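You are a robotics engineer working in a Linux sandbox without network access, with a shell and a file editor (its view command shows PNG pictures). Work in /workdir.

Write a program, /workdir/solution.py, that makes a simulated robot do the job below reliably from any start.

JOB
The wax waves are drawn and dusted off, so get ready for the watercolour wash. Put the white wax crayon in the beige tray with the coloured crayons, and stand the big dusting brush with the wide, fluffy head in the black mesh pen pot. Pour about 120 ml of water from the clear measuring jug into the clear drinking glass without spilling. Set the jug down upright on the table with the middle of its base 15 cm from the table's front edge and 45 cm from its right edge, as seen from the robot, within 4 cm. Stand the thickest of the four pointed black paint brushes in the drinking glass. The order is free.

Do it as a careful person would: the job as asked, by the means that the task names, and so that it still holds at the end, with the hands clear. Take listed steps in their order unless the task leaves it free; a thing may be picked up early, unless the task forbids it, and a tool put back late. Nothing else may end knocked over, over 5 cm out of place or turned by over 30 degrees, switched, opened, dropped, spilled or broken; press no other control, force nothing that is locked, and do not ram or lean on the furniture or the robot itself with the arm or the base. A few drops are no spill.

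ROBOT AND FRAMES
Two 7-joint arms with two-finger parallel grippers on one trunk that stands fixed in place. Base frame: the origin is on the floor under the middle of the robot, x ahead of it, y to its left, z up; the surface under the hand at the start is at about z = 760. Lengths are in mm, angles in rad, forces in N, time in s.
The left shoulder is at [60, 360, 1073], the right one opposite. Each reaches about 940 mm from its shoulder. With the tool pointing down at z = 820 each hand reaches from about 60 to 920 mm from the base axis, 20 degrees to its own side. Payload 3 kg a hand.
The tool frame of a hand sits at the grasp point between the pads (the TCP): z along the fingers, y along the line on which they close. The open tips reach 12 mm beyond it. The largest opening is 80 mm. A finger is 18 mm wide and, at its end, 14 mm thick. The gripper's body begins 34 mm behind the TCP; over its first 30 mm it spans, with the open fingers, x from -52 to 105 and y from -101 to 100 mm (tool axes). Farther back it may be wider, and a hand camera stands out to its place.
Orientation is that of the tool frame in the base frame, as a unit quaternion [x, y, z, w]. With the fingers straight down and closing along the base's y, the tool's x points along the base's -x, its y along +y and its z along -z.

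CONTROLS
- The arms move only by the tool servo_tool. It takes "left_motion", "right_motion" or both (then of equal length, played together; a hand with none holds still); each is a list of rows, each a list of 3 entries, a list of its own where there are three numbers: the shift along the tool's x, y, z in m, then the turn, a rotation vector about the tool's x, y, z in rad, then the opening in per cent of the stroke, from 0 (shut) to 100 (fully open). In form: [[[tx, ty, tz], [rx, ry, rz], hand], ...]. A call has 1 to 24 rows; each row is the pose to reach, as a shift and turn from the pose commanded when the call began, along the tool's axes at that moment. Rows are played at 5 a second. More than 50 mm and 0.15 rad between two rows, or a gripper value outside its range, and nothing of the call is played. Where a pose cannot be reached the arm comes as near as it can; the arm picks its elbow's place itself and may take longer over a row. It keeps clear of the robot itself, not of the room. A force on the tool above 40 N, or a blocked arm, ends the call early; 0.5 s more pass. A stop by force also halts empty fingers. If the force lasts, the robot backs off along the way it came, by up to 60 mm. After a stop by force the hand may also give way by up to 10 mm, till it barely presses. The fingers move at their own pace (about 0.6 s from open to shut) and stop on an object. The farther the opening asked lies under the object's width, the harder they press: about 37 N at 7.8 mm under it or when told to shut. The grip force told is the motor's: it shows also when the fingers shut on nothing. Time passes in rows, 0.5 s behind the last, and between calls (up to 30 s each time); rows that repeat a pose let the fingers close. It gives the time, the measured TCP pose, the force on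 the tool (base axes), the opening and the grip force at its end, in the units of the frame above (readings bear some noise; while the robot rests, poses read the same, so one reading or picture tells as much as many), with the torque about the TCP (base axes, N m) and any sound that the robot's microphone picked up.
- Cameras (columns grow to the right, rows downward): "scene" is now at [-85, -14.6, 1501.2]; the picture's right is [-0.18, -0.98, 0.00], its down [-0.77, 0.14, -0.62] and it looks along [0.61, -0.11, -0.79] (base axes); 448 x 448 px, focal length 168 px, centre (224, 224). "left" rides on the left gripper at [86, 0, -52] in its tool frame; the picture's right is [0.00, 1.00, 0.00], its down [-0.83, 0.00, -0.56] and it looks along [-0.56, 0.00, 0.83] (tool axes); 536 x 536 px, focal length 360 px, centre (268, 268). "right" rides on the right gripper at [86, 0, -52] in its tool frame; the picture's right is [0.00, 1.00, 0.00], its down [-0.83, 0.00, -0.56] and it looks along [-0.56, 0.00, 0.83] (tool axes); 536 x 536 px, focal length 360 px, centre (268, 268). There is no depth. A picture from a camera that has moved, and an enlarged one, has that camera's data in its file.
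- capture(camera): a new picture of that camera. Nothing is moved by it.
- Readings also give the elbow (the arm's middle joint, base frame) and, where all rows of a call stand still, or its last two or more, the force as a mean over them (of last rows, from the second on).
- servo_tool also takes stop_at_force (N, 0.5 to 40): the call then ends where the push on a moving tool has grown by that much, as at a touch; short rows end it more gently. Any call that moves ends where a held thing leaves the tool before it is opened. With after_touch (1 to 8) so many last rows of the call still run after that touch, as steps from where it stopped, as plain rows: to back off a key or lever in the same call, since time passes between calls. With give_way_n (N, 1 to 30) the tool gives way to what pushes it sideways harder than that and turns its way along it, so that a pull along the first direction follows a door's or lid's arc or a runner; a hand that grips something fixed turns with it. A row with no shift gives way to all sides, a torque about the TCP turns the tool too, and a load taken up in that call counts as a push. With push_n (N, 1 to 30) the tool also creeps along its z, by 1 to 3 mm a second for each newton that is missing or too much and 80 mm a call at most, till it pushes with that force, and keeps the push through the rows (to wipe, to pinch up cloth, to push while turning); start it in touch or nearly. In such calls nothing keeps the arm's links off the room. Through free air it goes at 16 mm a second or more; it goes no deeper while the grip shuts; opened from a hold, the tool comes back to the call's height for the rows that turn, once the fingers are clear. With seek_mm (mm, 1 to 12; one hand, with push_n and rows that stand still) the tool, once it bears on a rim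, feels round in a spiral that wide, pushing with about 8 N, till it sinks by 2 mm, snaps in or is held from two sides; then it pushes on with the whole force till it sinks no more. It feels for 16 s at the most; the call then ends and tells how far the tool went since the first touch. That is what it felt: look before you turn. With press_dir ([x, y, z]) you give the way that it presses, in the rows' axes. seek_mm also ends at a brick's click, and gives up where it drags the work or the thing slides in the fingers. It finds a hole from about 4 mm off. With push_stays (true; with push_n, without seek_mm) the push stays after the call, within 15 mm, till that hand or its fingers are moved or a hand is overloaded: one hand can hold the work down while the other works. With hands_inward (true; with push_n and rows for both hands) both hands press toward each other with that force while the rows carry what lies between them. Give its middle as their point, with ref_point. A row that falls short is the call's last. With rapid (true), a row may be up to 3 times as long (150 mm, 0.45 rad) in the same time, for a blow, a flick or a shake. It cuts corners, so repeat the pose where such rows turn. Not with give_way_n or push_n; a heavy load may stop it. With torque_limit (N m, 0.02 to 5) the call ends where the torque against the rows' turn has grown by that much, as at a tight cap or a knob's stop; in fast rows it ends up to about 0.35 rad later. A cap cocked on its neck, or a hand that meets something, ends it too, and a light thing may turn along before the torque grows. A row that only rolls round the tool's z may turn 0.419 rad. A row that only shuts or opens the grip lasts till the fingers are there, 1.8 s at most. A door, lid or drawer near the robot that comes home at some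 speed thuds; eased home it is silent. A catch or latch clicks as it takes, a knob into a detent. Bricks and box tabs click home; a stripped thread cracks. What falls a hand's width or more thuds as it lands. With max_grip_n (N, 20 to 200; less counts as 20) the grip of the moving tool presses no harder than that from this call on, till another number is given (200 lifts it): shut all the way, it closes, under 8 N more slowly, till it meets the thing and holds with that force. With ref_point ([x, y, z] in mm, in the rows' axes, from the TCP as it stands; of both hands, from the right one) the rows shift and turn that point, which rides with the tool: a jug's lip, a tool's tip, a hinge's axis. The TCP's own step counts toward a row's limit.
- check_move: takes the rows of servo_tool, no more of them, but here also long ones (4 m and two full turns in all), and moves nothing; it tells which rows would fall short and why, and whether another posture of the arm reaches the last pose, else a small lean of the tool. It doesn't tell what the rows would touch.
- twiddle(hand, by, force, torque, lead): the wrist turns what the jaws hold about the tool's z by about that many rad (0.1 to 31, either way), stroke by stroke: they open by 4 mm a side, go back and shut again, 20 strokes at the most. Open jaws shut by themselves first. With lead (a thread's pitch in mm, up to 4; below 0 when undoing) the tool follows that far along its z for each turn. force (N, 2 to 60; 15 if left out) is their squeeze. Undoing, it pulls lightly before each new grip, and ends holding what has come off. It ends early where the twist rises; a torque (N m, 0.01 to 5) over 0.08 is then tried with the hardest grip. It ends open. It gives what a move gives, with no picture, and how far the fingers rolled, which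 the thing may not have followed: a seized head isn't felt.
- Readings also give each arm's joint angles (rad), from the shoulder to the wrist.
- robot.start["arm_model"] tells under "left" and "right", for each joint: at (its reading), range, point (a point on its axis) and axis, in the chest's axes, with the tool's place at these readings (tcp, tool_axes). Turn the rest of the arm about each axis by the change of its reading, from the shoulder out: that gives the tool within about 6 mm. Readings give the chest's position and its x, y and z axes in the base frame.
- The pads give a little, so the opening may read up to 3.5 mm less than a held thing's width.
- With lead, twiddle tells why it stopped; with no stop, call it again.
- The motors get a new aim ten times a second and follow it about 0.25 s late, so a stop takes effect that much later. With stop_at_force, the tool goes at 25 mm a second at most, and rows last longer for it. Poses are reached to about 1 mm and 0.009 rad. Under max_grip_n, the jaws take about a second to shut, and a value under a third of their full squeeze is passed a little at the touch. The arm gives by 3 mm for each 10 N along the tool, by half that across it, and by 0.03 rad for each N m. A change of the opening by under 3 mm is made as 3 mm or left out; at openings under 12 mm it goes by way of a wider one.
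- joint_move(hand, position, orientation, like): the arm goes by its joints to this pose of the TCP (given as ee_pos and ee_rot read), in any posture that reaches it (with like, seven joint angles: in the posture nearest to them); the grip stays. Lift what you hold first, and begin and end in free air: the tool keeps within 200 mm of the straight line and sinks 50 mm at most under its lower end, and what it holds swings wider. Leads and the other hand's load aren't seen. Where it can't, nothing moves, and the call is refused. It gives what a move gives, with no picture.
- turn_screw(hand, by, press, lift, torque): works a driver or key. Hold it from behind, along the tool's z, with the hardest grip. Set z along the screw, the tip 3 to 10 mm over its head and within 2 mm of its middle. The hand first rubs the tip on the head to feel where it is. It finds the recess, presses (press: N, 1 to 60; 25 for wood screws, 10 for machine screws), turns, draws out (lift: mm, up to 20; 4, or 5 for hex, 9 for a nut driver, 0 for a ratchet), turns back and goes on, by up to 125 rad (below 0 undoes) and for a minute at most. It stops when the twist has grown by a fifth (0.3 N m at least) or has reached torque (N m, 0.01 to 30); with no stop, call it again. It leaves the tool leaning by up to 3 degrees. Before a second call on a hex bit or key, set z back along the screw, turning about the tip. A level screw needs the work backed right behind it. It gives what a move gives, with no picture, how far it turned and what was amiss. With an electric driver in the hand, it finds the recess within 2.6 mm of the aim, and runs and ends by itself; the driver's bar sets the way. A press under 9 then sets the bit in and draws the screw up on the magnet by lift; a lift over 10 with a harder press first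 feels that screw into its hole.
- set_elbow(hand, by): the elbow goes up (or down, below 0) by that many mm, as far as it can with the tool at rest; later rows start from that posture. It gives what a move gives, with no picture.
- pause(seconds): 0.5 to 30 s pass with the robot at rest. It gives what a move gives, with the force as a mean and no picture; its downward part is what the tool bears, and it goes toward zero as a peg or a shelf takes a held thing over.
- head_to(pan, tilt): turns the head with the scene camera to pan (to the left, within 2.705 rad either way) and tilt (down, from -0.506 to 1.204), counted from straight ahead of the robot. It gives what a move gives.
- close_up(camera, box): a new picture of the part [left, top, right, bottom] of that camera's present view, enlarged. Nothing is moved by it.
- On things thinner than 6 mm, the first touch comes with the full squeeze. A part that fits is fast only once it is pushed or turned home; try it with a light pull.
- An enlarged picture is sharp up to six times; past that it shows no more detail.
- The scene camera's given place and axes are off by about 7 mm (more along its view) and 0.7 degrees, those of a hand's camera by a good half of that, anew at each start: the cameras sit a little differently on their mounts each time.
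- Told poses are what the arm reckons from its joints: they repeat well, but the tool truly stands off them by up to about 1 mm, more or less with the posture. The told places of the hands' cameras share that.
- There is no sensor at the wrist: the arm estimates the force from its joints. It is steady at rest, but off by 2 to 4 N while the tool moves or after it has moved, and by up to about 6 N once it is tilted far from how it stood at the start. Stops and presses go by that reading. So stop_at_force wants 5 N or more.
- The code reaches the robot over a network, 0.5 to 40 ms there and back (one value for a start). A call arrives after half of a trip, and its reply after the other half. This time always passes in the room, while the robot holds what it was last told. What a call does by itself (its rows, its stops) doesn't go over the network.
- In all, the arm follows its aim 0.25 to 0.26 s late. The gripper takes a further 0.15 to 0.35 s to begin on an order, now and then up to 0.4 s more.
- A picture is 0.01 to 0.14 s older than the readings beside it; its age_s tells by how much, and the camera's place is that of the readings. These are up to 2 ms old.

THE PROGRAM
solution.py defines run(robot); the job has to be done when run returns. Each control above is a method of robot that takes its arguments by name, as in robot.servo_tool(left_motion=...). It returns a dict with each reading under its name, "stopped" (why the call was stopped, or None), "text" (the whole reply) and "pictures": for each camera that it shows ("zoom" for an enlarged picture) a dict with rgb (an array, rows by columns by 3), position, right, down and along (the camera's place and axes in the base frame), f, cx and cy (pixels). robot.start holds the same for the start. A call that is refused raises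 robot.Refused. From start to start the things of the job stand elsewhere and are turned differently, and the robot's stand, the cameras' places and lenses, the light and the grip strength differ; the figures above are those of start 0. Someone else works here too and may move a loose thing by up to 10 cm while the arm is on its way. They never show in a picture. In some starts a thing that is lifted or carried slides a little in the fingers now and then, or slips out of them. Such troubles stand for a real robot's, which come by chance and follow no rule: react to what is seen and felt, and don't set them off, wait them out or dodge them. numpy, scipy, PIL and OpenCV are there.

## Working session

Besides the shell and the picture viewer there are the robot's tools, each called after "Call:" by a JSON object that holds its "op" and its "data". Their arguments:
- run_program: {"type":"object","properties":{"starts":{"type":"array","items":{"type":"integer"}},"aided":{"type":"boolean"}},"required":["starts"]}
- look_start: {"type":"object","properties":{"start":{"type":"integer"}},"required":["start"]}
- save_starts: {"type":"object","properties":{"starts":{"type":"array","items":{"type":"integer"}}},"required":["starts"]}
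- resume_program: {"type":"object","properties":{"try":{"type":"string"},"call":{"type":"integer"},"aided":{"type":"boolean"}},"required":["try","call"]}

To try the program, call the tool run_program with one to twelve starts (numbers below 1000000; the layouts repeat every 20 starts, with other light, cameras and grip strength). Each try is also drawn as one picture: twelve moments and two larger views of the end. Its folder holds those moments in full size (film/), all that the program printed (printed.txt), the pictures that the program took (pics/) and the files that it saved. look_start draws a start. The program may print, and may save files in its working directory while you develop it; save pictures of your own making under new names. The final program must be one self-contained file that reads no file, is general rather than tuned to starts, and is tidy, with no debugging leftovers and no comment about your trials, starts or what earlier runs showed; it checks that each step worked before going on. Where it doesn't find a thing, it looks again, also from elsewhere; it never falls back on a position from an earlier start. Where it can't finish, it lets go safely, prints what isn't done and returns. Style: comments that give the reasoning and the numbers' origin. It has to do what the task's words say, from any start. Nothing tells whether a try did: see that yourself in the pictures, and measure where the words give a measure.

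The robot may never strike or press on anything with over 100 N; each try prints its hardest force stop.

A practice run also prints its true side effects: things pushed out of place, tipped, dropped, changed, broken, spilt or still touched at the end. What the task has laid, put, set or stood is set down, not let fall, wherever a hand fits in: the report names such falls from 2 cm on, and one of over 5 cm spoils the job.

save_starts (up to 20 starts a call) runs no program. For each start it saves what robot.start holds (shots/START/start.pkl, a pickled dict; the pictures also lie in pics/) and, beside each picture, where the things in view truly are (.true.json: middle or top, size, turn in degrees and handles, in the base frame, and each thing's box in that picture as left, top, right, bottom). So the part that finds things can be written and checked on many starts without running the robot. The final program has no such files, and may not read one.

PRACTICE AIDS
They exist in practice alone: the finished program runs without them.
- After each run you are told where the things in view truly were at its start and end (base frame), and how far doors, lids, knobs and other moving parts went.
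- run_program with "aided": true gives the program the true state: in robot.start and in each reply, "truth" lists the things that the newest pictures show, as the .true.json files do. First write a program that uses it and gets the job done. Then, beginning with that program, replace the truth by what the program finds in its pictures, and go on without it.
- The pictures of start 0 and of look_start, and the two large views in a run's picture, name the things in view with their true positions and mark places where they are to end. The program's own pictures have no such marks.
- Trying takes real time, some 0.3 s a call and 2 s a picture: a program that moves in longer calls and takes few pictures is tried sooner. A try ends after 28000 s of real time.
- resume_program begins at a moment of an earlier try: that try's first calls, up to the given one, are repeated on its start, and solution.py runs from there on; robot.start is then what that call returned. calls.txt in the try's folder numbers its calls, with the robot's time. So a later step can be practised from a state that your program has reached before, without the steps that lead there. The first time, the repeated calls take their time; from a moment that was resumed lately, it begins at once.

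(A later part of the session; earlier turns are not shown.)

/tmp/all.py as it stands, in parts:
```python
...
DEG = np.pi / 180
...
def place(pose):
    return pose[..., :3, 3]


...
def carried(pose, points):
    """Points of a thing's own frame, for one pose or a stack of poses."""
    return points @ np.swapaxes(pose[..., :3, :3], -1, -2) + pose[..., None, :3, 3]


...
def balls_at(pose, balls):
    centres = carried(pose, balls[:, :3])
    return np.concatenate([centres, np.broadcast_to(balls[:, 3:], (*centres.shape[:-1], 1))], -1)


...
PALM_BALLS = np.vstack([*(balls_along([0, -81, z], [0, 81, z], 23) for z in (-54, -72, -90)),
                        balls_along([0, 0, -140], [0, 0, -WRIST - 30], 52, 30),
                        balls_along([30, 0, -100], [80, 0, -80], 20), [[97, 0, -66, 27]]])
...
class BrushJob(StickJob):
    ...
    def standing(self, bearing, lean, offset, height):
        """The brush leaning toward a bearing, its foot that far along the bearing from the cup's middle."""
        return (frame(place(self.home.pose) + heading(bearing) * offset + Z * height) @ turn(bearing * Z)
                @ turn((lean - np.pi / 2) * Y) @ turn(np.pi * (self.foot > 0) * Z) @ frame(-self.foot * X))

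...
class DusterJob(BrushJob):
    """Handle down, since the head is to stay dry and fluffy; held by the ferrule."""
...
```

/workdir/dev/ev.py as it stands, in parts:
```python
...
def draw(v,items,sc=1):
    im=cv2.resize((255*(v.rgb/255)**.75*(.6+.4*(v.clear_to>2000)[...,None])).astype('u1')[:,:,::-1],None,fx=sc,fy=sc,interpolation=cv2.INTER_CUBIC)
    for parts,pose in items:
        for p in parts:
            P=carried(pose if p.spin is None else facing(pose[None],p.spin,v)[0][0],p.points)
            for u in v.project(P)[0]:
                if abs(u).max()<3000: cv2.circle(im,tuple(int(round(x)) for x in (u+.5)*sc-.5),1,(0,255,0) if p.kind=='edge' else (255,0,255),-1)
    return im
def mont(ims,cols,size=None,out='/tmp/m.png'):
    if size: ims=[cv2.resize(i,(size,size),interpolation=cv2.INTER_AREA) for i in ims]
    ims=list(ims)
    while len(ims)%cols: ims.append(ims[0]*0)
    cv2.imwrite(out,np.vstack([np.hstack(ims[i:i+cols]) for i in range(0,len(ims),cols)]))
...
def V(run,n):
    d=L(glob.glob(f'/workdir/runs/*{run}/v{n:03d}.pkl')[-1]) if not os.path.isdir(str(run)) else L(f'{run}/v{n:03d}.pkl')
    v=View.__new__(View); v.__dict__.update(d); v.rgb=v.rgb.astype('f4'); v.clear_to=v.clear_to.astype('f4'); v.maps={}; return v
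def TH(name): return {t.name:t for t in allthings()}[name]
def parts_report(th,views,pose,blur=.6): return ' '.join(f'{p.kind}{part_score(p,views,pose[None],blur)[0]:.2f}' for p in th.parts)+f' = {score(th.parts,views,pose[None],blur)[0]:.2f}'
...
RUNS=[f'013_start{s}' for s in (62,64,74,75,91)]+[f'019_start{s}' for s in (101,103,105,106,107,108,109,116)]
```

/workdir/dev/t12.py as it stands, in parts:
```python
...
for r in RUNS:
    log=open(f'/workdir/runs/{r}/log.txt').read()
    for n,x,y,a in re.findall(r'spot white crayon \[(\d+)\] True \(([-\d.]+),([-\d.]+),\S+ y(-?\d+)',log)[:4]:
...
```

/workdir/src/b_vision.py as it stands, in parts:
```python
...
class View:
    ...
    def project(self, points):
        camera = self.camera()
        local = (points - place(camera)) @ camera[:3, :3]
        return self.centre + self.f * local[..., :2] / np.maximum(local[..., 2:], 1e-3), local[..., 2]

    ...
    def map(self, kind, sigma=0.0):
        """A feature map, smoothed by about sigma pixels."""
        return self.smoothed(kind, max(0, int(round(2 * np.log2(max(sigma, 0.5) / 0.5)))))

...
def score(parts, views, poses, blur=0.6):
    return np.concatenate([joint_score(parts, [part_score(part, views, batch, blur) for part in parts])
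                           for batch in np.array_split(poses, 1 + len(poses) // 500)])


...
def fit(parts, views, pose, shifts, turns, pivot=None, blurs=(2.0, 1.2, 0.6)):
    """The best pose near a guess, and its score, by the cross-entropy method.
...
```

```bash
cd /workdir/runs; ls | tail -12; cut -c1-170 019_start109/log.txt | head -75; cat 019_start109/printed.txt | head -30
```

```text
015_start75
016_start75
017_start75
018_start75
019_start101
019_start103
019_start105
019_start106
019_start107
019_start108
019_start109
019_start116
[61|26] survey 7 (270.1,-650.6,760.0 y-0 t0)
[65|26] table tray True (414.0,417.5,760.0 y87 t0) [0.99 0.99 0.99]
[69|26] table pen pot True (532.1,349.4,760.0 y0 t0) [0.81 0.8  0.79]
[74|26] table jug True (478.7,-218.1,760.0 y44 t0) [0.62 0.6  0.37]
[76|26] table glass True (411.4,64.8,760.0 y0 t0) [0.6  0.38 0.34]
[84|26] table dusting brush True (331.7,180.3,770.0 y-92 t3) [0.9  0.9  0.81]
[93|26] table thick paint brush True (552.4,49.2,766.0 y80 t0) [0.85 0.84 0.79]
[100|26] table white crayon True (736.4,154.4,767.0 y95 t0) [0.94 0.85 0.8 ]
[155|61] best left 16 (1.1, 0) 72 (737.5,149.4,860.0 y95 t15) [ 0.2  0.8  0.2  1.4 -0.4  1.1 -0.9]
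[158|61] spot white crayon [7] True (736.5,152.8,767.0 y93 t0) same 0.97 other 0.82
[182|72] felt left 4.7 (737.4,147.7,777.8 y93 t15) [-0.3, -0.6, 3.5]
[194|77] took white crayon left (736.8,147.6,779.1 y93 t15) at [-5.  0. 12.] width 7.3 33.1
[226|90] best left 0 (0.7, 0) 8 (419.5,443.0,858.3 y139 t15) [-0.2 -0.  -0.   2.7 -0.3  0.6 -0.6]
[238|95] best right 58 (2.5, 0) 35 (482.4,161.5,973.6 y-75 t24) [ 0.8  0.4  0.   1.9  0.5  0.7 -1.4]
[240|95] spot tray [9] True (415.2,419.1,760.0 y87 t0) same 0.80 other 0.54
[242|95] hold crayon 10 [0. 2. 0.] [0. 0. 0.]
[264|104] spot tray [11] False (415.2,419.1,760.0 y87 t0) same 0.54 other 0.49
[281|112] spot tray [12, 13] True (415.2,418.7,760.0 y87 t0) same 0.83 other 0.46
[304|127] best left 144 (4.1, 0) 16 (329.8,133.6,856.7 y-92 t25) [ 0.4 -0.1  0.4  2.9  1.4  0.4  0.9]
[310|131] best right 45 (0.1, 0) 77 (286.1,-61.9,1097.9 y-135 t6) [ 0.7 -0.6  0.2  2.6  0.1  1.1  0. ]
[312|131] spot glass [14] True (412.1,64.4,760.0 y0 t0) same 0.57 other 0.26
[314|131] spot dusting brush [15] True (330.8,181.7,770.0 y-89 t3) same 0.79 other 0.56
[337|144] took dusting brush left (331.4,135.4,775.9 y-89 t25) at [47. -0.  3.] width 13.5 32.9
[373|160] best left 10 (1.2, 0) 23 (487.7,373.8,1029.8 y0 t90) [-0.   0.6  0.3  1.6 -0.5  2.5 -0.3]
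[379|162] best right 78 (1.9, 0) 28 (271.2,110.2,1140.0 y-135 t26) [ 0.6 -0.4  0.5  2.4  0.1  0.7  0.3]
[381|162] spot pen pot [16] True (532.0,350.2,760.0 y0 t0) same 0.81 other 0.31
[381|162] hold dusting brush 16 True 0.65 [ 0.1  0.9 -0.1] [ 3.2 -0.3  1.2] (498.3,367.6,988.2 y150 t69)
[406|173] felt left 13.2 (507.8,364.8,908.4 y149 t89) [-1.2, 0.5, 5.5]
[408|173] spot pen pot [17] True (531.3,351.4,760.0 y0 t0) same 0.65 other 0.31
[420|179] standing 18 False 0.48 (519.2,358.0,867.1 y150 t68)
[438|190] best left 20 (0.2, 0) 84 (417.1,417.5,1120.8 y150 t1) [-0.2 -0.6  0.1  2.5  0.   1.2 -0.7]
[439|190] standing 19 False 0.38 (519.2,358.0,867.1 y150 t68)
[444|193] best left 136 (0.6, 0) 246 (534.6,349.4,1091.2 y150 t29) [-0.2  0.1  0.3  1.9 -0.2  1.6 -0.4]
[446|193] spot dusting brush [20] False (519.2,358.0,867.1 y150 t68) same 0.42 other 0.55
[459|201] best left 0 (-0.5, 0) 114 (616.2,357.6,1011.0 y0 t1) [-0.3  0.1  0.3  2.1 -0.   1.  -3.1]
[460|201] spot dusting brush [21] False (519.2,358.0,867.1 y150 t68) same 0.29 other 0.68
[461|201] spot dusting brush [20, 21] False (519.2,358.0,867.1 y150 t68) same 0.32 other 0.56
[526|239] survey 7 (270.1,-650.6,760.0 y-0 t0)
[530|239] table dusting brush False (806.7,-30.6,770.0 y-1 t3) [0.66 0.6  0.59]
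[560|258] best right 4 (0.3, 0) 78 (785.8,-36.4,1031.2 y15 t29) [ 0.4  0.6  0.1  1.5 -0.2  0.6 -2.8]
[562|258] spot dusting brush [29] False (806.7,-30.6,770.0 y-1 t3) same 0.58 other 0.57
[577|267] best right 24 (-0.5, 0) 58 (710.0,-30.7,1011.6 y180 t1) [ 0.8  0.7 -0.4  1.3  0.3  1.2  0.3]
[579|267] spot dusting brush [30] False (806.7,-30.6,770.0 y-1 t3) same 0.52 other 0.51
[580|267] spot dusting brush [29, 30] False (806.7,-30.6,770.0 y-1 t3) same 0.55 other 0.52
[647|301] survey 7 (270.1,-650.6,760.0 y-0 t0)
[651|301] table dusting brush False (806.0,-31.2,770.0 y-1 t3) [0.65 0.6  0.59]
[651|301] TROUBLE the dusting brush is nowhere to be seen
[682|318] best left 169 (8.8, 0) 1 (851.7,-31.9,856.7 y-17 t35) [ 0.2  1.3  0.4  0.9 -0.8  0.5 -2.6]
[684|318] spot dusting brush [38] False (806.0,-31.2,770.0 y-1 t3) same 0.54 other 0.61
[684|318] confirm dusting brush 38 False 9 0.54 (806.0,-31.2,770.0 y-1 t3)
[724|336] best right 88 (0.4, 0) 79 (786.9,-19.9,1031.4 y-30 t29) [ 0.4  0.8  0.3  1.2 -0.7  1.1 -1.8]
[726|336] spot dusting brush [39] False (806.0,-31.2,770.0 y-1 t3) same 0.57 other 0.58
[745|345] best right 20 (-0.5, 0) 58 (722.4,16.7,1011.5 y150 t1) [ 0.5  0.8 -0.   1.1 -0.   1.3  1. ]
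[747|345] spot dusting brush [40] False (806.0,-31.2,770.0 y-1 t3) same 0.58 other 0.57
[748|345] spot dusting brush [39, 40] False (806.0,-31.2,770.0 y-1 t3) same 0.57 other 0.53
[840|378] survey 7 (270.1,-650.6,760.0 y-0 t0)
[844|378] table dusting brush False (803.2,-28.5,770.0 y-0 t3) [0.63 0.62 0.57]
[886|396] best right 0 (0.3, 0) 79 (781.1,-28.4,1031.4 y-0 t29) [ 0.4  0.6  0.1  1.5 -0.4  0.7 -2.4]
[890|396] spot dusting brush [48] False (803.2,-28.5,770.0 y-0 t3) same 0.58 other 0.58
[913|406] best right 22 (-0.5, 0) 58 (709.7,-3.6,1011.1 y165 t0) [ 0.7  0.7 -0.4  1.2  0.2  1.2  0.7]
[916|406] spot dusting brush [49] False (803.2,-28.5,770.0 y-0 t3) same 0.53 other 0.55
[917|406] spot dusting brush [48, 49] False (803.2,-28.5,770.0 y-0 t3) same 0.54 other 0.52
[997|441] survey 7 (270.1,-650.6,760.0 y-0 t0)
[1001|441] table dusting brush False (803.4,-29.1,770.0 y1 t3) [0.63 0.61 0.6 ]
[1001|441] TROUBLE the dusting brush is nowhere to be seen
[1040|460] best left 169 (8.2, 0) 2 (848.8,-27.3,856.3 y-16 t35) [ 0.2  1.2  0.4  0.9 -0.8  0.5 -2.5]
[1042|460] spot dusting brush [57] False (803.4,-29.1,770.0 y1 t3) same 0.60 other 0.62
[1042|460] confirm dusting brush 57 False 9 0.6 (803.4,-29.1,770.0 y1 t3)
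[1076|477] best right 88 (0.4, 0) 79 (784.4,-18.0,1030.6 y-30 t29) [ 0.4  0.8  0.2  1.2 -0.6  1.1 -1.8]
[1078|477] spot dusting brush [58] False (803.4,-29.1,770.0 y1 t3) same 0.57 other 0.59
[1093|486] best right 20 (-0.5, 0) 58 (720.4,18.9,1011.8 y150 t1) [ 0.6  0.8 -0.1  1.1  0.1  1.3  1. ]
[1094|486] spot dusting brush [59] False (803.4,-29.1,770.0 y1 t3) same 0.57 other 0.55
[1095|486] spot dusting brush [58, 59] False (803.4,-29.1,770.0 y1 t3) same 0.55 other 0.51
[1165|520] survey 7 (270.1,-650.6,760.0 y-0 t0)
[1169|520] table dusting brush False (804.2,-29.5,770.0 y-0 t3) [0.63 0.6  0.57]
Trouble: the dusting brush is nowhere to be seen.
Trouble: the dusting brush is nowhere to be seen.
Trouble: the dusting brush is nowhere to be seen.
Trouble: the dusting brush is nowhere to be seen.
Trouble: the dusting brush is nowhere to be seen.
The glass holds about 119 ml.
The jug stands 152 mm from the front edge and 444 mm from the right one.
Trouble: the dusting brush is nowhere to be seen.
Trouble: the dusting brush is nowhere to be seen.
Trouble: the dusting brush is nowhere to be seen.
Trouble: the dusting brush is nowhere to be seen.
Trouble: the dusting brush is nowhere to be seen.
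The jug stands 152 mm from the front edge and 445 mm from the right one.
Not done: stand the dusting brush in the pen pot.
```

```bash
cd /workdir/dev; cat > /tmp/a.py <<'E'
from ev import *
ims=[draw(V('019_start109',n),[]) for n in (16,17,18,19,20,21)]
mont(ims,3,600)
E
PYTHONPATH=. python /tmp/a.py; grep -h standing ../runs/01[39]_*/log.txt | cut -c1-100
```

```text
[333|172] standing 17 True 0.59 (569.0,345.6,848.4 y167 t61)
[1072|370] standing 50 True 0.98 (324.6,76.2,855.5 y20 t52)
[461|231] standing 26 True 0.7 (452.4,398.5,850.0 y178 t59)
[1220|430] standing 57 True 1.03 (228.2,-130.4,860.5 y25 t52)
[394|183] standing 18 True 0.79 (622.9,439.6,849.7 y-169 t57)
[1308|457] standing 56 True 0.92 (369.3,161.6,862.1 y-3 t52)
[422|174] standing 17 True 0.7 (462.9,295.3,850.7 y166 t61)
[1516|435] standing 56 True 1.0 (284.2,-60.6,862.9 y21 t54)
[403|174] standing 17 True 0.59 (618.0,321.9,849.0 y163 t60)
[1559|544] standing 77 True 1.01 (449.1,-19.2,858.5 y-16 t51)
[437|183] standing 18 True 0.83 (547.2,349.6,840.4 y49 t49)
[1338|382] standing 41 True 1.0 (349.8,213.1,863.6 y16 t52)
[464|190] standing 18 True 0.55 (502.7,257.9,846.3 y161 t60)
[1400|391] standing 44 True 1.05 (439.5,-45.5,858.5 y-7 t51)
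[537|245] standing 31 True 0.67 (569.9,244.6,844.8 y160 t60)
[1396|430] standing 57 True 1.04 (447.4,-5.5,858.2 y-12 t50)
[519|242] standing 31 False 0.51 (525.1,295.0,854.6 y164 t68)
[535|251] standing 32 True 0.89 (520.2,298.9,845.9 y161 t56)
[1470|476] standing 57 True 1.05 (454.7,-59.5,861.4 y-21 t52)
[410|172] standing 18 True 0.66 (511.9,435.6,849.9 y-179 t57)
[1367|375] standing 43 True 1.05 (406.3,91.3,861.4 y-12 t52)
[565|237] standing 23 True 0.8 (509.5,332.4,849.2 y-176 t60)
[1461|427] standing 47 True 0.98 (401.1,-100.9,867.5 y29 t53)
[420|179] standing 18 False 0.48 (519.2,358.0,867.1 y150 t68)
[439|190] standing 19 False 0.38 (519.2,358.0,867.1 y150 t68)
[2526|1072] standing 139 True 1.05 (376.7,72.9,858.2 y-18 t50)
[5402|2160] standing 346 False 0.38 (574.2,256.8,860.5 y151 t68)Traceback (most recent call last):
  File "/tmp/a.py", line 1, in <module>
    from ev import *
  File "/workdir/dev/ev.py", line 4, in <module>
    open('/tmp/all.py','w').write(src); exec(compile(src,'/tmp/all.py','exec'))
                                        ~~~~^^^^^^^^^^^^^^^^^^^^^^^^^^^^^^^^^^^
  File "/tmp/all.py", line 18, in <module>
    import cv2
ModuleNotFoundError: No module named 'cv2'
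```

View /tmp/m.png

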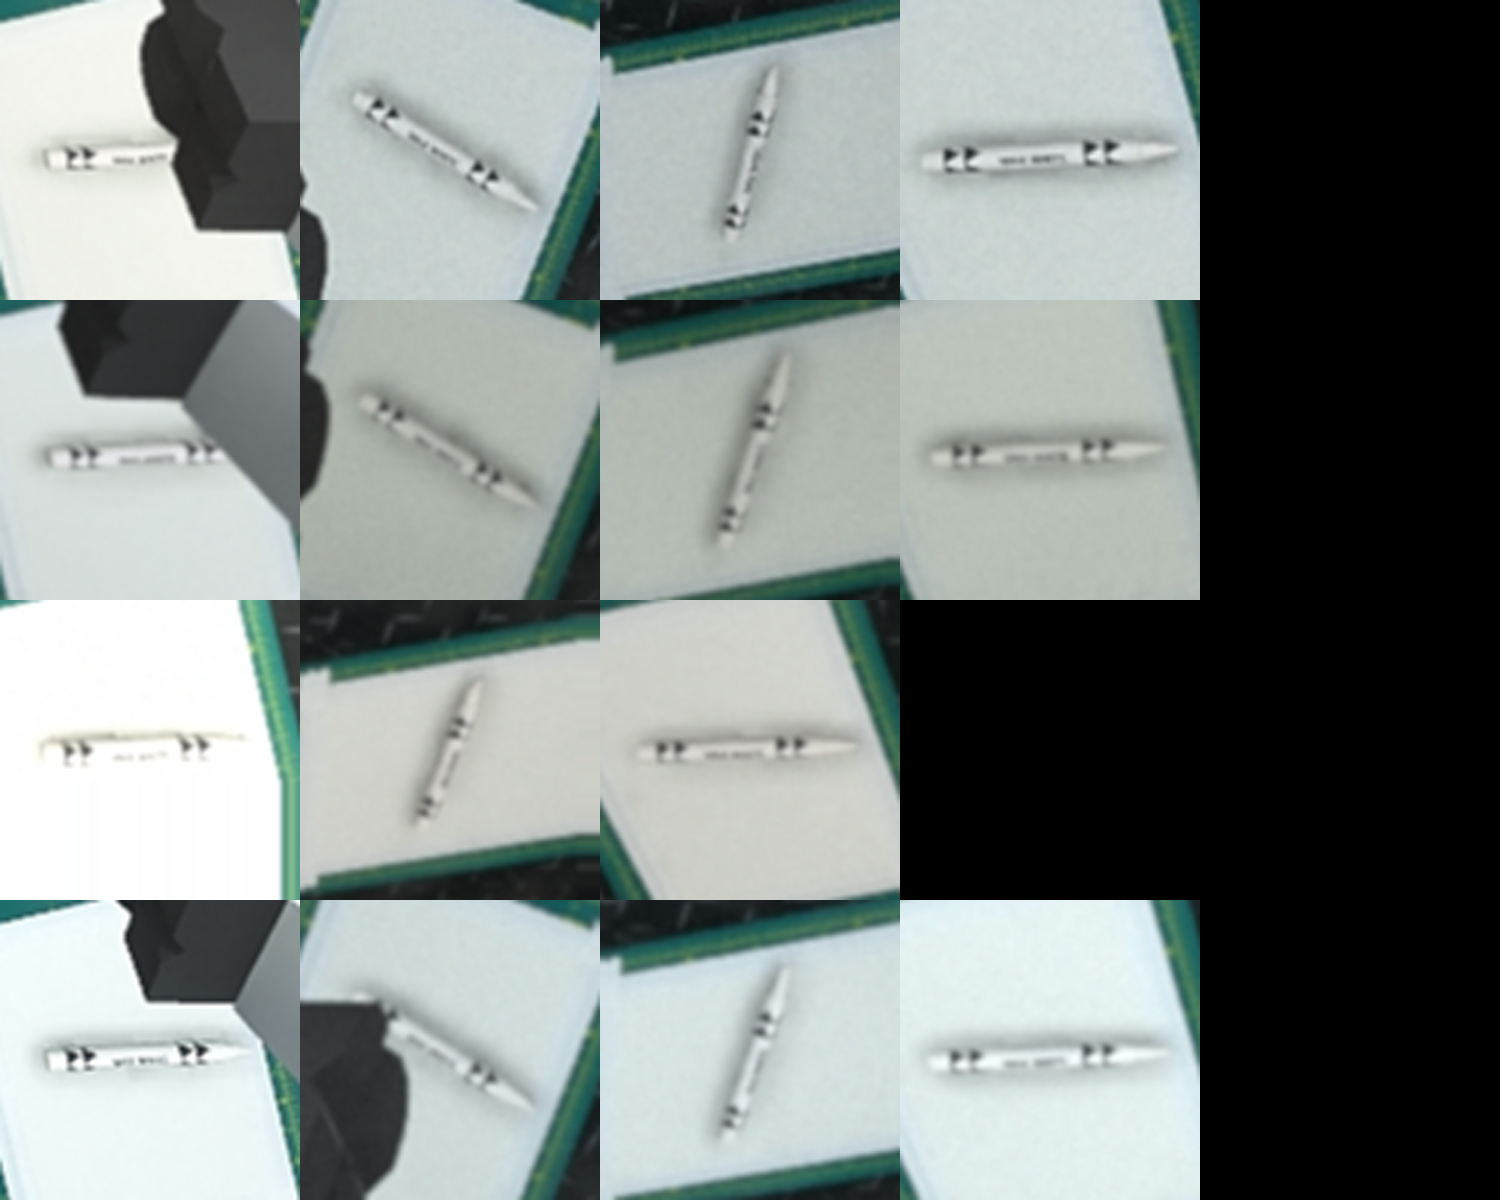

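```bash
cd /workdir/dev; cat > a.py <<'E'
from ev import *
ims=[draw(V('019_start109',n),[]) for n in (16,17,18,19,20,21)]
mont(ims,3,600)
E
python a.py
```

```text
(no output)
```

View /tmp/m.png

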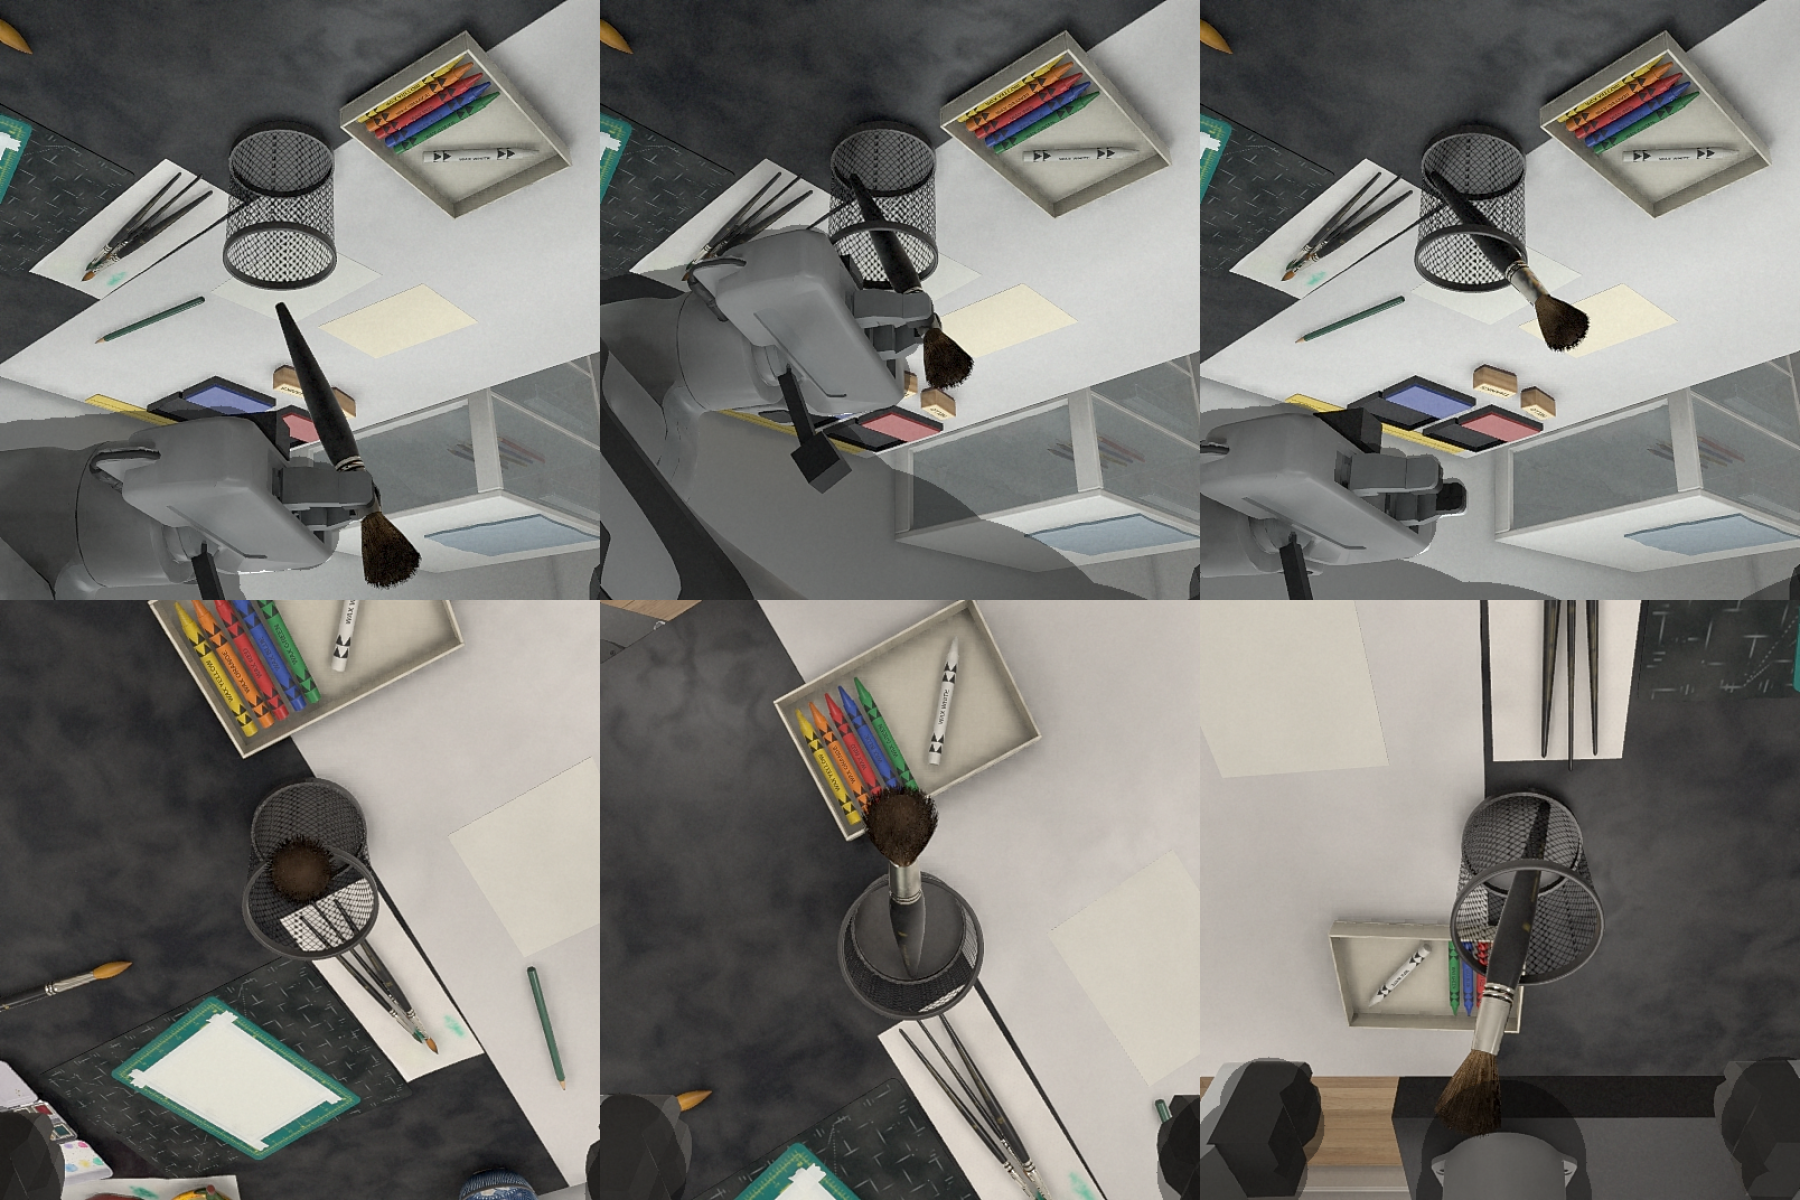

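```bash
cd /workdir/dev; cat > t13.py <<'E'
from ev import *
import re,types
def standing_fit(job,views):
    (floor, _), (rim, radius) = job.home.profile
    parts = [part for part in job.thing.parts if abs(part.points[:, 0].mean() - job.foot) > rim]
    poses = np.array([job.standing(bearing * DEG, lean * DEG, radius - 8 - (rim - floor) * np.tan(lean * DEG), floor)
                      for bearing in range(0, 360, 3) for lean in range(18, 43, 2)])
    guesses = poses[np.argsort(-score(parts, views, poses, 3.0))[:18:3]]
    pose, match = max((fit(parts, views, guess, (1.5, 3, 3), (0, 2 * DEG, 2 * DEG), guess) for guess in guesses), key=lambda found: found[1])
    return parts,pose,match
ims=[]
for r in RUNS:
    log=open(glob.glob(f'/workdir/runs/{r}/log.txt')[0]).read()
    ns=[int(n) for n in re.findall(r'standing (\d+)',log)]
    for n in ns[:-1] if len(ns)>1 else ns:
        v=V(r,n); pot=TH('pen pot'); pot.pose=v.poses['pen pot']; th=TH('dusting brush')
        job=DusterJob.__new__(DusterJob); job.thing,job.home=th,pot
        parts,pose,m=standing_fit(job,[v])
        print(r,n,parts_report(replace(th,parts=parts),[v],pose))
        im=draw(v,[(parts,pose)],2); c=v.project(place(pose)+pose[:3,0]*30)[0]*2
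        ims.append(cv2.getRectSubPix(im,(400,400),tuple(map(float,c))))
mont(ims,5,360)
E
python t13.py
```

```text
013_start62 17 warm0.66 warm0.42 white0.75 edge0.30 edge0.58 edge0.47 = 0.59
013_start64 26 warm0.84 warm0.48 white0.55 edge0.78 edge0.76 edge0.83 = 0.70
013_start74 18 warm0.91 warm0.52 white0.85 edge0.73 edge0.82 edge0.71 = 0.79
013_start75 17 warm0.95 warm0.59 white0.88 edge0.28 edge0.52 edge0.50 = 0.70
013_start91 17 warm0.84 warm0.57 white0.46 edge0.31 edge0.52 edge0.50 = 0.59
019_start101 18 warm1.00 warm0.86 white0.50 edge0.87 edge0.77 edge1.00 = 0.83
019_start103 18 warm0.88 warm0.46 white0.44 edge0.33 edge0.46 edge0.39 = 0.55
019_start105 31 warm0.95 warm0.79 white0.42 edge0.46 edge0.57 edge0.50 = 0.67
019_start106 31 warm0.78 warm0.27 white0.58 edge0.22 edge0.62 edge0.45 = 0.51
019_start106 32 warm0.96 warm0.62 white0.94 edge0.94 edge0.86 edge0.96 = 0.89
019_start107 18 warm0.90 warm0.72 white0.31 edge0.65 edge0.74 edge0.66 = 0.66
019_start108 23 warm0.92 warm0.78 white0.88 edge0.49 edge0.61 edge0.52 = 0.80
019_start109 18 warm0.92 warm0.39 white0.48 edge0.27 edge0.44 edge-0.18 = 0.48
019_start109 19 warm0.40 warm0.40 white0.40 edge0.20 edge0.20 edge0.20 = 0.38
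019_start116 346 warm0.40 warm0.40 white0.40 edge0.20 edge0.20 edge0.20 = 0.38
```

View /tmp/m.png

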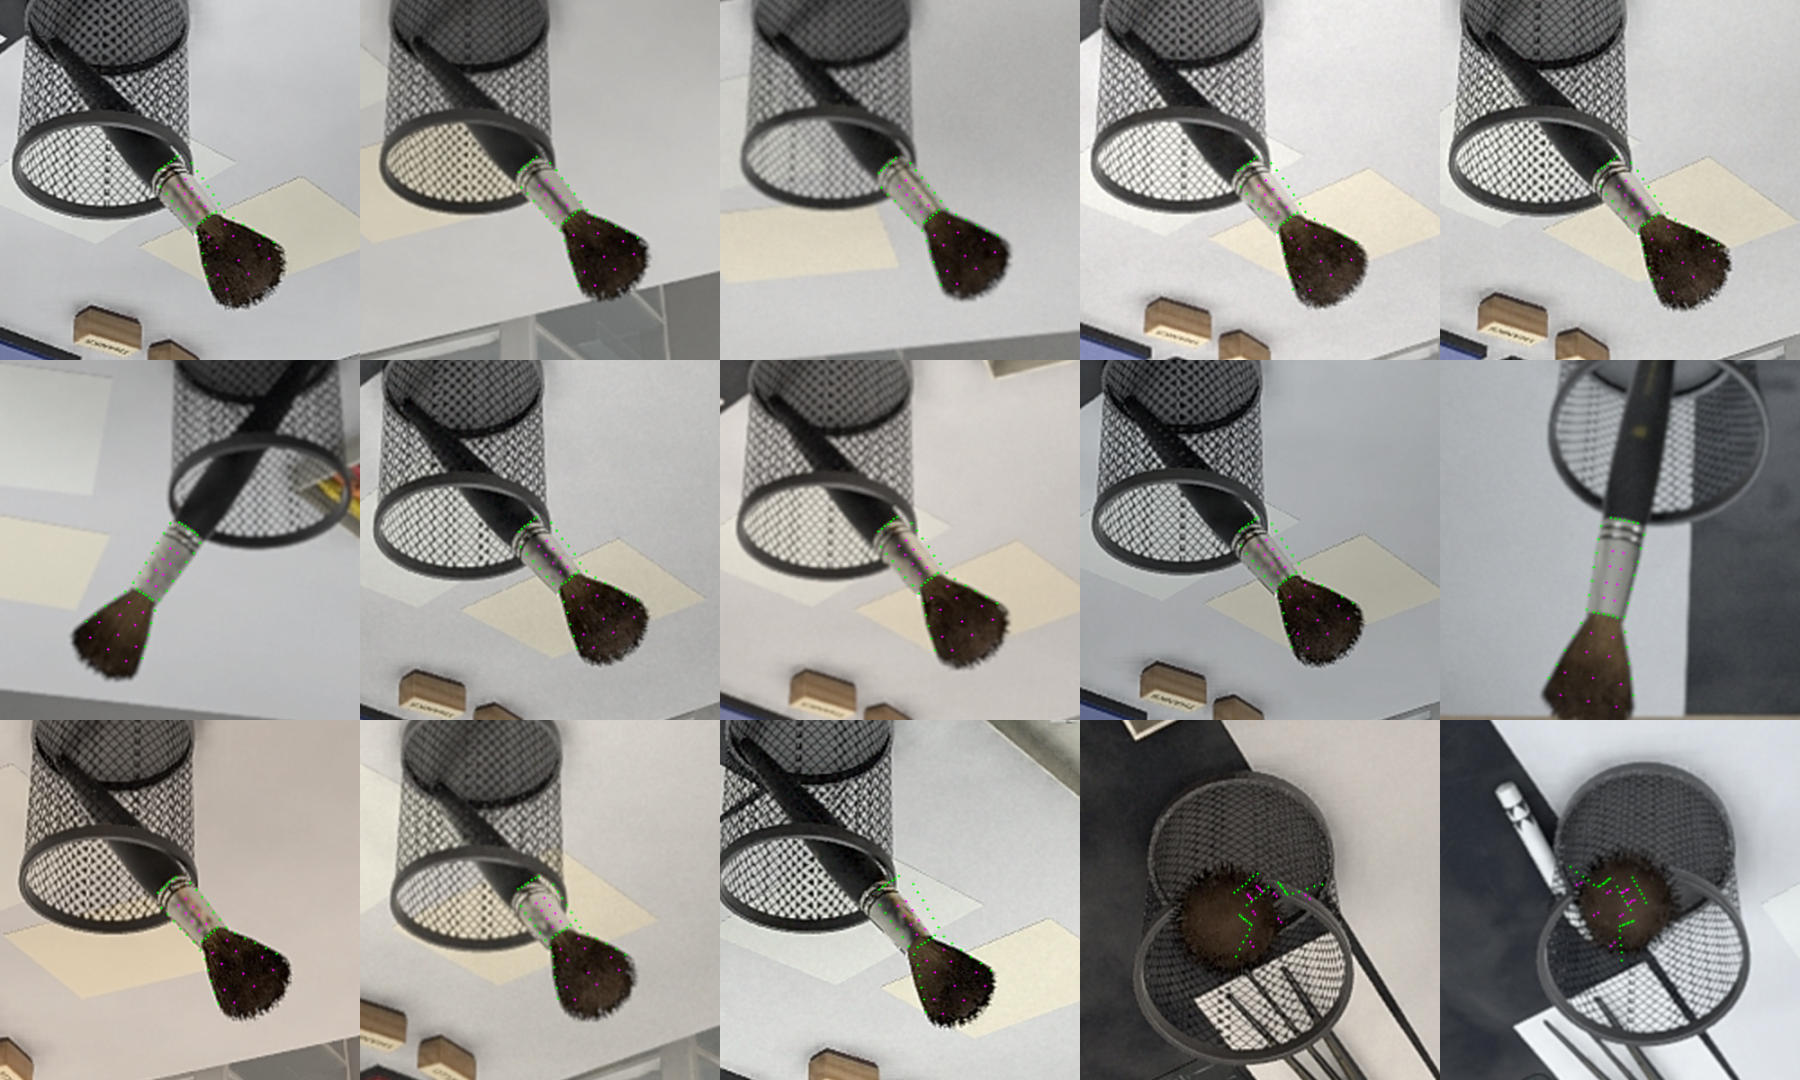

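```bash
cd /workdir/runs; grep -c . 019_*/log.txt; for s in 101 103 105 106 107 108; do echo == $s; grep -E "TROUBLE|felt|took|False" 019_start$s/log.txt | grep -v crayon.*False | cut -c1-130 | head -14; done
```

```text
019_start101/log.txt:86
019_start103/log.txt:90
019_start105/log.txt:96
019_start106/log.txt:101
019_start107/log.txt:85
019_start108/log.txt:95
019_start109/log.txt:271
019_start116/log.txt:673
== 101
[193|74] felt left 4.9 (734.9,112.2,779.1 y-86 t35) [-0.6, -1.4, 0.4]
[206|78] took white crayon left (734.9,112.4,780.2 y-86 t35) at [ 7. -0. 13.] width 7.5 35.0
[359|150] took dusting brush left (299.9,20.1,775.1 y113 t15) at [37. -0.  3.] width 14.3 35.1
[422|177] felt left 11.1 (563.1,351.1,900.6 y30 t80) [3.2, -1.7, 4.1]
[495|215] took jug right (447.5,-191.7,876.0 y-86 t0) at [ 79.  -0. 116.] width 48.3 34.3
[1171|303] felt right 6.4 (498.4,-260.2,880.3 y-98 t4) [-0.6, 1.4, -1.8]
[1246|342] took thick paint brush left (528.3,66.6,776.0 y-74 t45) at [-30.   0.  10.] width 9.5 35.3
[1324|376] felt left 3.2 (357.5,221.4,909.8 y-0 t24) [-0.1, 1.9, 1.6]
== 103
[196|75] felt left 5.6 (736.5,10.3,779.5 y-87 t25) [-0.6, -1.4, 2.5]
[212|80] took white crayon left (736.4,10.1,779.9 y-87 t25) at [ 4. -0. 13.] width 7.4 27.8
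[277|106] felt left 0.9 (357.0,241.6,777.9 y162 t23) [-2.1, -4.0, 1.4]
[356|145] took dusting brush left (362.1,-0.7,776.0 y-95 t45) at [42. -0.  4.] width 14.0 27.7
[525|222] took jug right (414.6,-236.9,876.0 y-19 t0) at [ 79.  -0. 116.] width 48.4 26.7
[1250|317] felt right 7.0 (480.7,-395.1,876.6 y-127 t3) [2.4, -1.9, 0.7]
[1309|352] took thick paint brush left (561.3,18.5,776.2 y-86 t35) at [-27.  -0.  10.] width 9.8 27.9
== 105
[432|201] took dusting brush left (351.2,55.2,776.0 y-76 t45) at [42. -0.  4.] width 14.2 34.8
[597|276] took jug right (462.3,-377.4,876.0 y-130 t0) at [ 79.  -0. 116.] width 48.2 33.6
[1269|369] felt right 6.2 (540.0,-387.2,880.3 y-120 t3) [-0.3, 0.7, -3.5]
[1325|400] took thick paint brush left (597.9,-59.9,776.2 y92 t35) at [-27.   0.  10.] width 9.4 35.3
== 106
[419|200] took dusting brush left (323.1,277.0,776.0 y-106 t45) at [42. -0.  4.] width 14.1 23.9
[519|242] standing 31 False 0.51 (525.1,295.0,854.6 y164 t68)
[588|279] took jug right (539.6,-365.3,876.0 y99 t0) at [ 79.   0. 116.] width 48.5 23.4
[1311|396] felt right 9.6 (498.6,-305.1,876.9 y88 t7) [0.3, -1.4, -2.7]
[1371|432] took thick paint brush left (571.8,123.8,775.9 y-91 t25) at [-25.   0.  10.] width 9.6 24.1
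== 107
[191|74] felt left 4.7 (737.0,148.6,777.8 y93 t15) [0.4, -0.4, 0.6]
[206|78] took white crayon left (736.7,149.0,779.1 y93 t15) at [-5.  0. 12.] width 7.5 20.4
[339|141] took dusting brush left (301.0,81.0,775.9 y78 t25) at [40. -0.  4.] width 14.5 19.4
[462|201] took jug right (318.5,-174.3,876.0 y-99 t0) at [ 79.   0. 116.] width 48.4 19.0
[1215|300] felt right 16.9 (462.1,-138.1,886.7 y150 t4) [1.0, 0.1, -0.2]
[1279|336] took thick paint brush left (576.3,95.0,776.2 y-105 t35) at [-27.  -0.  10.] width 9.9 20.5
== 108
[199|74] felt left 4.4 (734.9,8.7,778.3 y-87 t25) [-0.4, 0.8, 0.1]
[214|78] took white crayon left (734.6,8.8,779.9 y-87 t25) at [ 4. -0. 13.] width 7.3 33.2
[233|86] TROUBLE the white crayon slipped out of the fingers
[318|128] took white crayon left (471.6,201.1,779.9 y67 t25) at [-8. -0. 13.] width 7.3 33.2
[460|194] took dusting brush left (298.8,94.2,776.0 y-93 t45) at [42. -0.  4.] width 14.1 33.0
[552|231] felt left 2.9 (508.4,338.5,897.8 y-0 t20) [0.4, 0.8, -0.3]
[630|268] took jug right (382.7,-346.2,876.0 y176 t0) at [ 79.   0. 116.] width 48.3 31.0
[1323|365] felt right 5.3 (418.0,-271.7,877.9 y-179 t3) [-0.1, -0.6, -2.0]
[1380|396] took thick paint brush left (538.4,-109.4,775.9 y104 t25) at [-15.  -0.  10.] width 10.1 32.9
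[1442|421] felt left 10.4 (406.6,-82.2,905.8 y4 t88) [-3.6, 3.1, 0.5]
```

```bash
cd /workdir/runs; grep -E "TROUBLE|felt|took|table dust" 019_start116/log.txt | cut -c1-140 | head -70
```

```text
[89|26] table dusting brush True (380.9,29.6,770.0 y-91 t3) [0.87 0.86 0.79]
[189|75] felt left 4.7 (784.7,11.3,778.9 y-87 t35) [-0.4, 1.3, 2.3]
[203|80] took white crayon left (784.5,11.4,780.2 y-87 t35) at [ 7. -0. 13.] width 7.3 34.3
[241|95] TROUBLE the white crayon slipped out of the fingers
[326|137] took white crayon left (477.3,212.5,779.9 y71 t25) at [ 4. -0. 13.] width 9.2 33.5
[777|249] TROUBLE the white crayon could not be lined up
[1208|354] TROUBLE the white crayon could not be lined up
[1548|464] TROUBLE the white crayon could not be lined up
[1933|570] TROUBLE the white crayon could not be lined up
[1983|583] TROUBLE the white crayon slipped out of the fingers
[2087|626] took dusting brush left (380.5,-5.8,775.9 y-106 t25) at [36. -0.  4.] width 14.2 34.1
[2163|653] felt left 8.3 (567.4,271.3,909.1 y134 t89) [-0.8, -1.2, 0.0]
[2177|658] TROUBLE the dusting brush met something on its way down
[2208|670] felt left 7.0 (567.7,270.7,908.6 y138 t89) [-2.7, -0.5, -0.3]
[2221|675] TROUBLE the dusting brush met something on its way down
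[2253|687] felt left 9.1 (567.1,270.6,909.2 y139 t89) [-2.0, -0.2, 0.4]
[2265|692] TROUBLE the dusting brush met something on its way down
[2298|703] felt left 5.3 (566.8,268.8,908.3 y135 t89) [-1.6, -0.2, -0.4]
[2311|708] TROUBLE the dusting brush met something on its way down
[2343|720] felt left 8.6 (567.4,268.9,908.7 y124 t89) [-2.7, -1.2, -0.4]
[2355|725] TROUBLE the dusting brush met something on its way down
[2400|741] felt left 3.2 (476.0,156.3,776.4 y180 t24) [-0.8, 0.3, -0.8]
[2461|771] took jug right (471.7,-337.8,876.0 y-101 t0) at [ 79.   0. 116.] width 48.2 33.3
[2879|862] felt right 6.6 (438.2,-419.9,880.7 y-23 t4) [1.5, 0.7, -1.4]
[3152|996] TROUBLE the thick paint brush is nowhere to be seen
[3451|1127] TROUBLE the thick paint brush is nowhere to be seen
[3720|1252] TROUBLE the thick paint brush is nowhere to be seen
[3992|1376] TROUBLE the thick paint brush is nowhere to be seen
[4227|1511] TROUBLE the thick paint brush is nowhere to be seen
[4444|1627] TROUBLE the white crayon is nowhere to be seen
[4666|1743] TROUBLE the white crayon is nowhere to be seen
[4880|1861] TROUBLE the white crayon is nowhere to be seen
[5078|1977] TROUBLE the white crayon is nowhere to be seen
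[5267|2092] TROUBLE the white crayon is nowhere to be seen
[5319|2122] took dusting brush left (475.2,154.8,775.1 y180 t15) at [37.  0.  3.] width 13.9 33.9
[5377|2146] felt left 6.7 (562.5,263.3,899.1 y151 t79) [-1.5, 0.7, 2.1]
[5386|2151] TROUBLE the left arm fell short
[5419|2172] TROUBLE the dusting brush did not stay in the pen pot
[5442|2191] TROUBLE the left arm was stopped: stopped in row 13 (left hand): the force on the tool passed its limit at 40 N (the readings ar
[5457|2200] TROUBLE the left arm was stopped: stopped in row 13 (left hand): the force on the tool passed its limit at 40 N (the readings ar
[5470|2209] TROUBLE the left arm was stopped: stopped in row 13 (left hand): the force on the tool passed its limit at 40 N (the readings ar
[5716|2340] TROUBLE the thick paint brush is nowhere to be seen
[5974|2474] TROUBLE the thick paint brush is nowhere to be seen
[6191|2595] TROUBLE the thick paint brush is nowhere to be seen
[6335|2717] TROUBLE the thick paint brush is nowhere to be seen
[6500|2843] TROUBLE the thick paint brush is nowhere to be seen
```

```bash
cd /workdir/dev; grep -n -B8 -A14 "5377|2146" ../runs/019_start116/log.txt | cut -c1-190; grep -n -A12 "2087|626" ../runs/019_start116/log.txt | cut -c1-190; cat > a.py <<'E'
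from ev import *
def show(v,sc=2):
    im=cv2.resize((255*(v.rgb/255)**.6).astype('u1')[:,:,::-1],None,fx=sc,fy=sc,interpolation=cv2.INTER_CUBIC)
    b=balls_at(v.other,PALM_BALLS); px,d=v.project(b[:,:3])
    for p,dd,r in zip(px,d,b[:,3]): cv2.circle(im,tuple(int(x) for x in p*sc),int(sc*v.f*r/dd),(0,255,0),1)
    for z in (-34,-64,-94):
      for y in (-20,0,20):
        p=v.project(carried(v.other,np.array([[-52.,y,z]])))[0][0]; cv2.circle(im,tuple(int(x) for x in p*sc),3,(0,0,255),-1)
    c=v.project(carried(v.other,np.array([[-20.,0,-60]])))[0][0]*sc
    return cv2.getRectSubPix(im,(600,600),tuple(map(float,c)))[::-1,::-1]
mont([show(V('019_start109',n)) for n in (16,17,18)]+[show(V('019_start101',n)) for n in (16,17,18)],3)
E
python a.py
```

```text
543-[5294|2108] spot glass [342] True (442.0,-81.3,760.0 y0 t0) same 0.58 other 0.36
544-[5294|2108] spot pen pot [342] True (586.9,250.8,760.0 y0 t0) same 0.89 other 0.32
545-[5296|2108] spot dusting brush [343] True (512.4,154.8,770.0 y180 t3) same 0.79 other 0.56
546-[5319|2122] took dusting brush left (475.2,154.8,775.1 y180 t15) at [37.  0.  3.] width 13.9 33.9
547-[5341|2130] best left 10 (0.7, 0) 22 (545.5,274.5,1020.0 y149 t80) [ 0.   0.9  0.5  1.2 -0.5  2.6 -0.1]
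548-[5351|2134] best right 78 (1.7, 0) 33 (326.2,11.6,1139.3 y-135 t26) [ 0.6 -0.6  0.4  2.6  0.2  0.7  0. ]
549-[5352|2134] spot pen pot [344] True (586.2,249.9,760.0 y0 t0) same 0.91 other 0.33
550-[5352|2134] hold dusting brush 344 True 0.82 [ 0.   0.5 -0. ] [-3.2  0.  -1.5] (556.0,267.9,980.8 y149 t69)
551:[5377|2146] felt left 6.7 (562.5,263.3,899.1 y151 t79) [-1.5, 0.7, 2.1]
552-[5378|2146] spot pen pot [345] True (586.1,249.8,760.0 y0 t0) same 0.75 other 0.37
553-[5386|2151] TROUBLE the left arm fell short
554-[5400|2160] best left 20 (0.2, 0) 86 (472.8,316.0,1121.1 y150 t1) [-0.5 -0.5  0.5  2.4  0.3  1.2 -0.6]
555-[5402|2160] standing 346 False 0.38 (574.2,256.8,860.5 y151 t68)
556-[5406|2164] best left 40 (0.3, 0) 251 (593.7,245.4,1030.4 y150 t29) [-0.4  0.4  0.7  1.7 -0.3  1.7 -0.1]
557-[5408|2164] spot dusting brush [347] False (574.2,256.8,860.5 y151 t68) same 0.36 other 0.45
558-[5417|2172] best left 46 (-0.5, 0) 118 (667.7,231.7,1011.2 y-15 t1) [-0.8  0.7  1.3  1.8 -0.7  1.2 -2.7]
559-[5419|2172] spot dusting brush [348] True (442.4,299.6,770.0 y161 t3) same 0.20 other 0.77
560-[5419|2172] TROUBLE the dusting brush did not stay in the pen pot
561-[5420|2172] best left None None 0 (667.7,231.7,1011.2 y-15 t1) [-0.8  0.7  1.3  1.8 -0.7  1.2 -2.7]
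562-[5436|2187] best right None None 0 (429.5,-440.4,1130.3 y-180 t0) [ 0.  -0.6 -0.2  2.5 -0.1  1.2 -0.1]
563-[5442|2191] TROUBLE the left arm was stopped: stopped in row 13 (left hand): the force on the tool passed its limit at 40 N (the readings are from after the stop); the commanded pose is 
564-[5443|2191] best left None None 0 (485.8,293.6,902.0 y162 t14) [-0.   0.1  0.2  2.5 -0.1  0.9 -0.1]
565-[5449|2195] best right None None 0 (429.6,-440.3,1130.3 y-180 t0) [ 0.  -0.6 -0.2  2.5 -0.1  1.2 -0.1]
272:[2087|626] took dusting brush left (380.5,-5.8,775.9 y-106 t25) at [36. -0.  4.] width 14.2 34.1
273-[2129|641] best left 9 (3.1, 0) 20 (553.5,285.3,1019.7 y-169 t90) [ 0.3  0.8  0.2  1.3 -0.7  2.5 -0.5]
274-[2137|644] best right 78 (5.4, 0) 27 (329.1,16.1,1140.8 y-135 t26) [ 0.5 -0.6  0.4  2.6  0.2  0.7  0. ]
275-[2139|644] spot pen pot [122] True (586.7,251.5,760.0 y0 t0) same 0.90 other 0.31
276-[2139|644] hold dusting brush 122 True 0.90 [-0.   0.7  0. ] [-0.1 -0.  -0.4] (560.7,278.5,984.4 y136 t69)
277-[2163|653] felt left 8.3 (567.4,271.3,909.1 y134 t89) [-0.8, -1.2, 0.0]
278-[2177|658] TROUBLE the dusting brush met something on its way down
279-[2180|659] best left 9 (2.2, 0) 21 (553.2,285.1,1020.2 y142 t89) [ 0.3  0.8  0.1  1.3 -0.7  2.5 -0.5]
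280-[2183|660] best right 78 (5.0, 0) 27 (328.1,14.9,1140.7 y-135 t26) [ 0.5 -0.6  0.4  2.6  0.2  0.7  0. ]
281-[2185|660] spot pen pot [123] True (586.7,251.0,760.0 y0 t0) same 0.91 other 0.31
282-[2185|660] hold dusting brush 123 True 0.90 [-0.   0.7  0. ] [-0.8 -0.1 -0.9] (560.9,277.4,984.2 y135 t68)
283-[2208|670] felt left 7.0 (567.7,270.7,908.6 y138 t89) [-2.7, -0.5, -0.3]
284-[2221|675] TROUBLE the dusting brush met something on its way down
```

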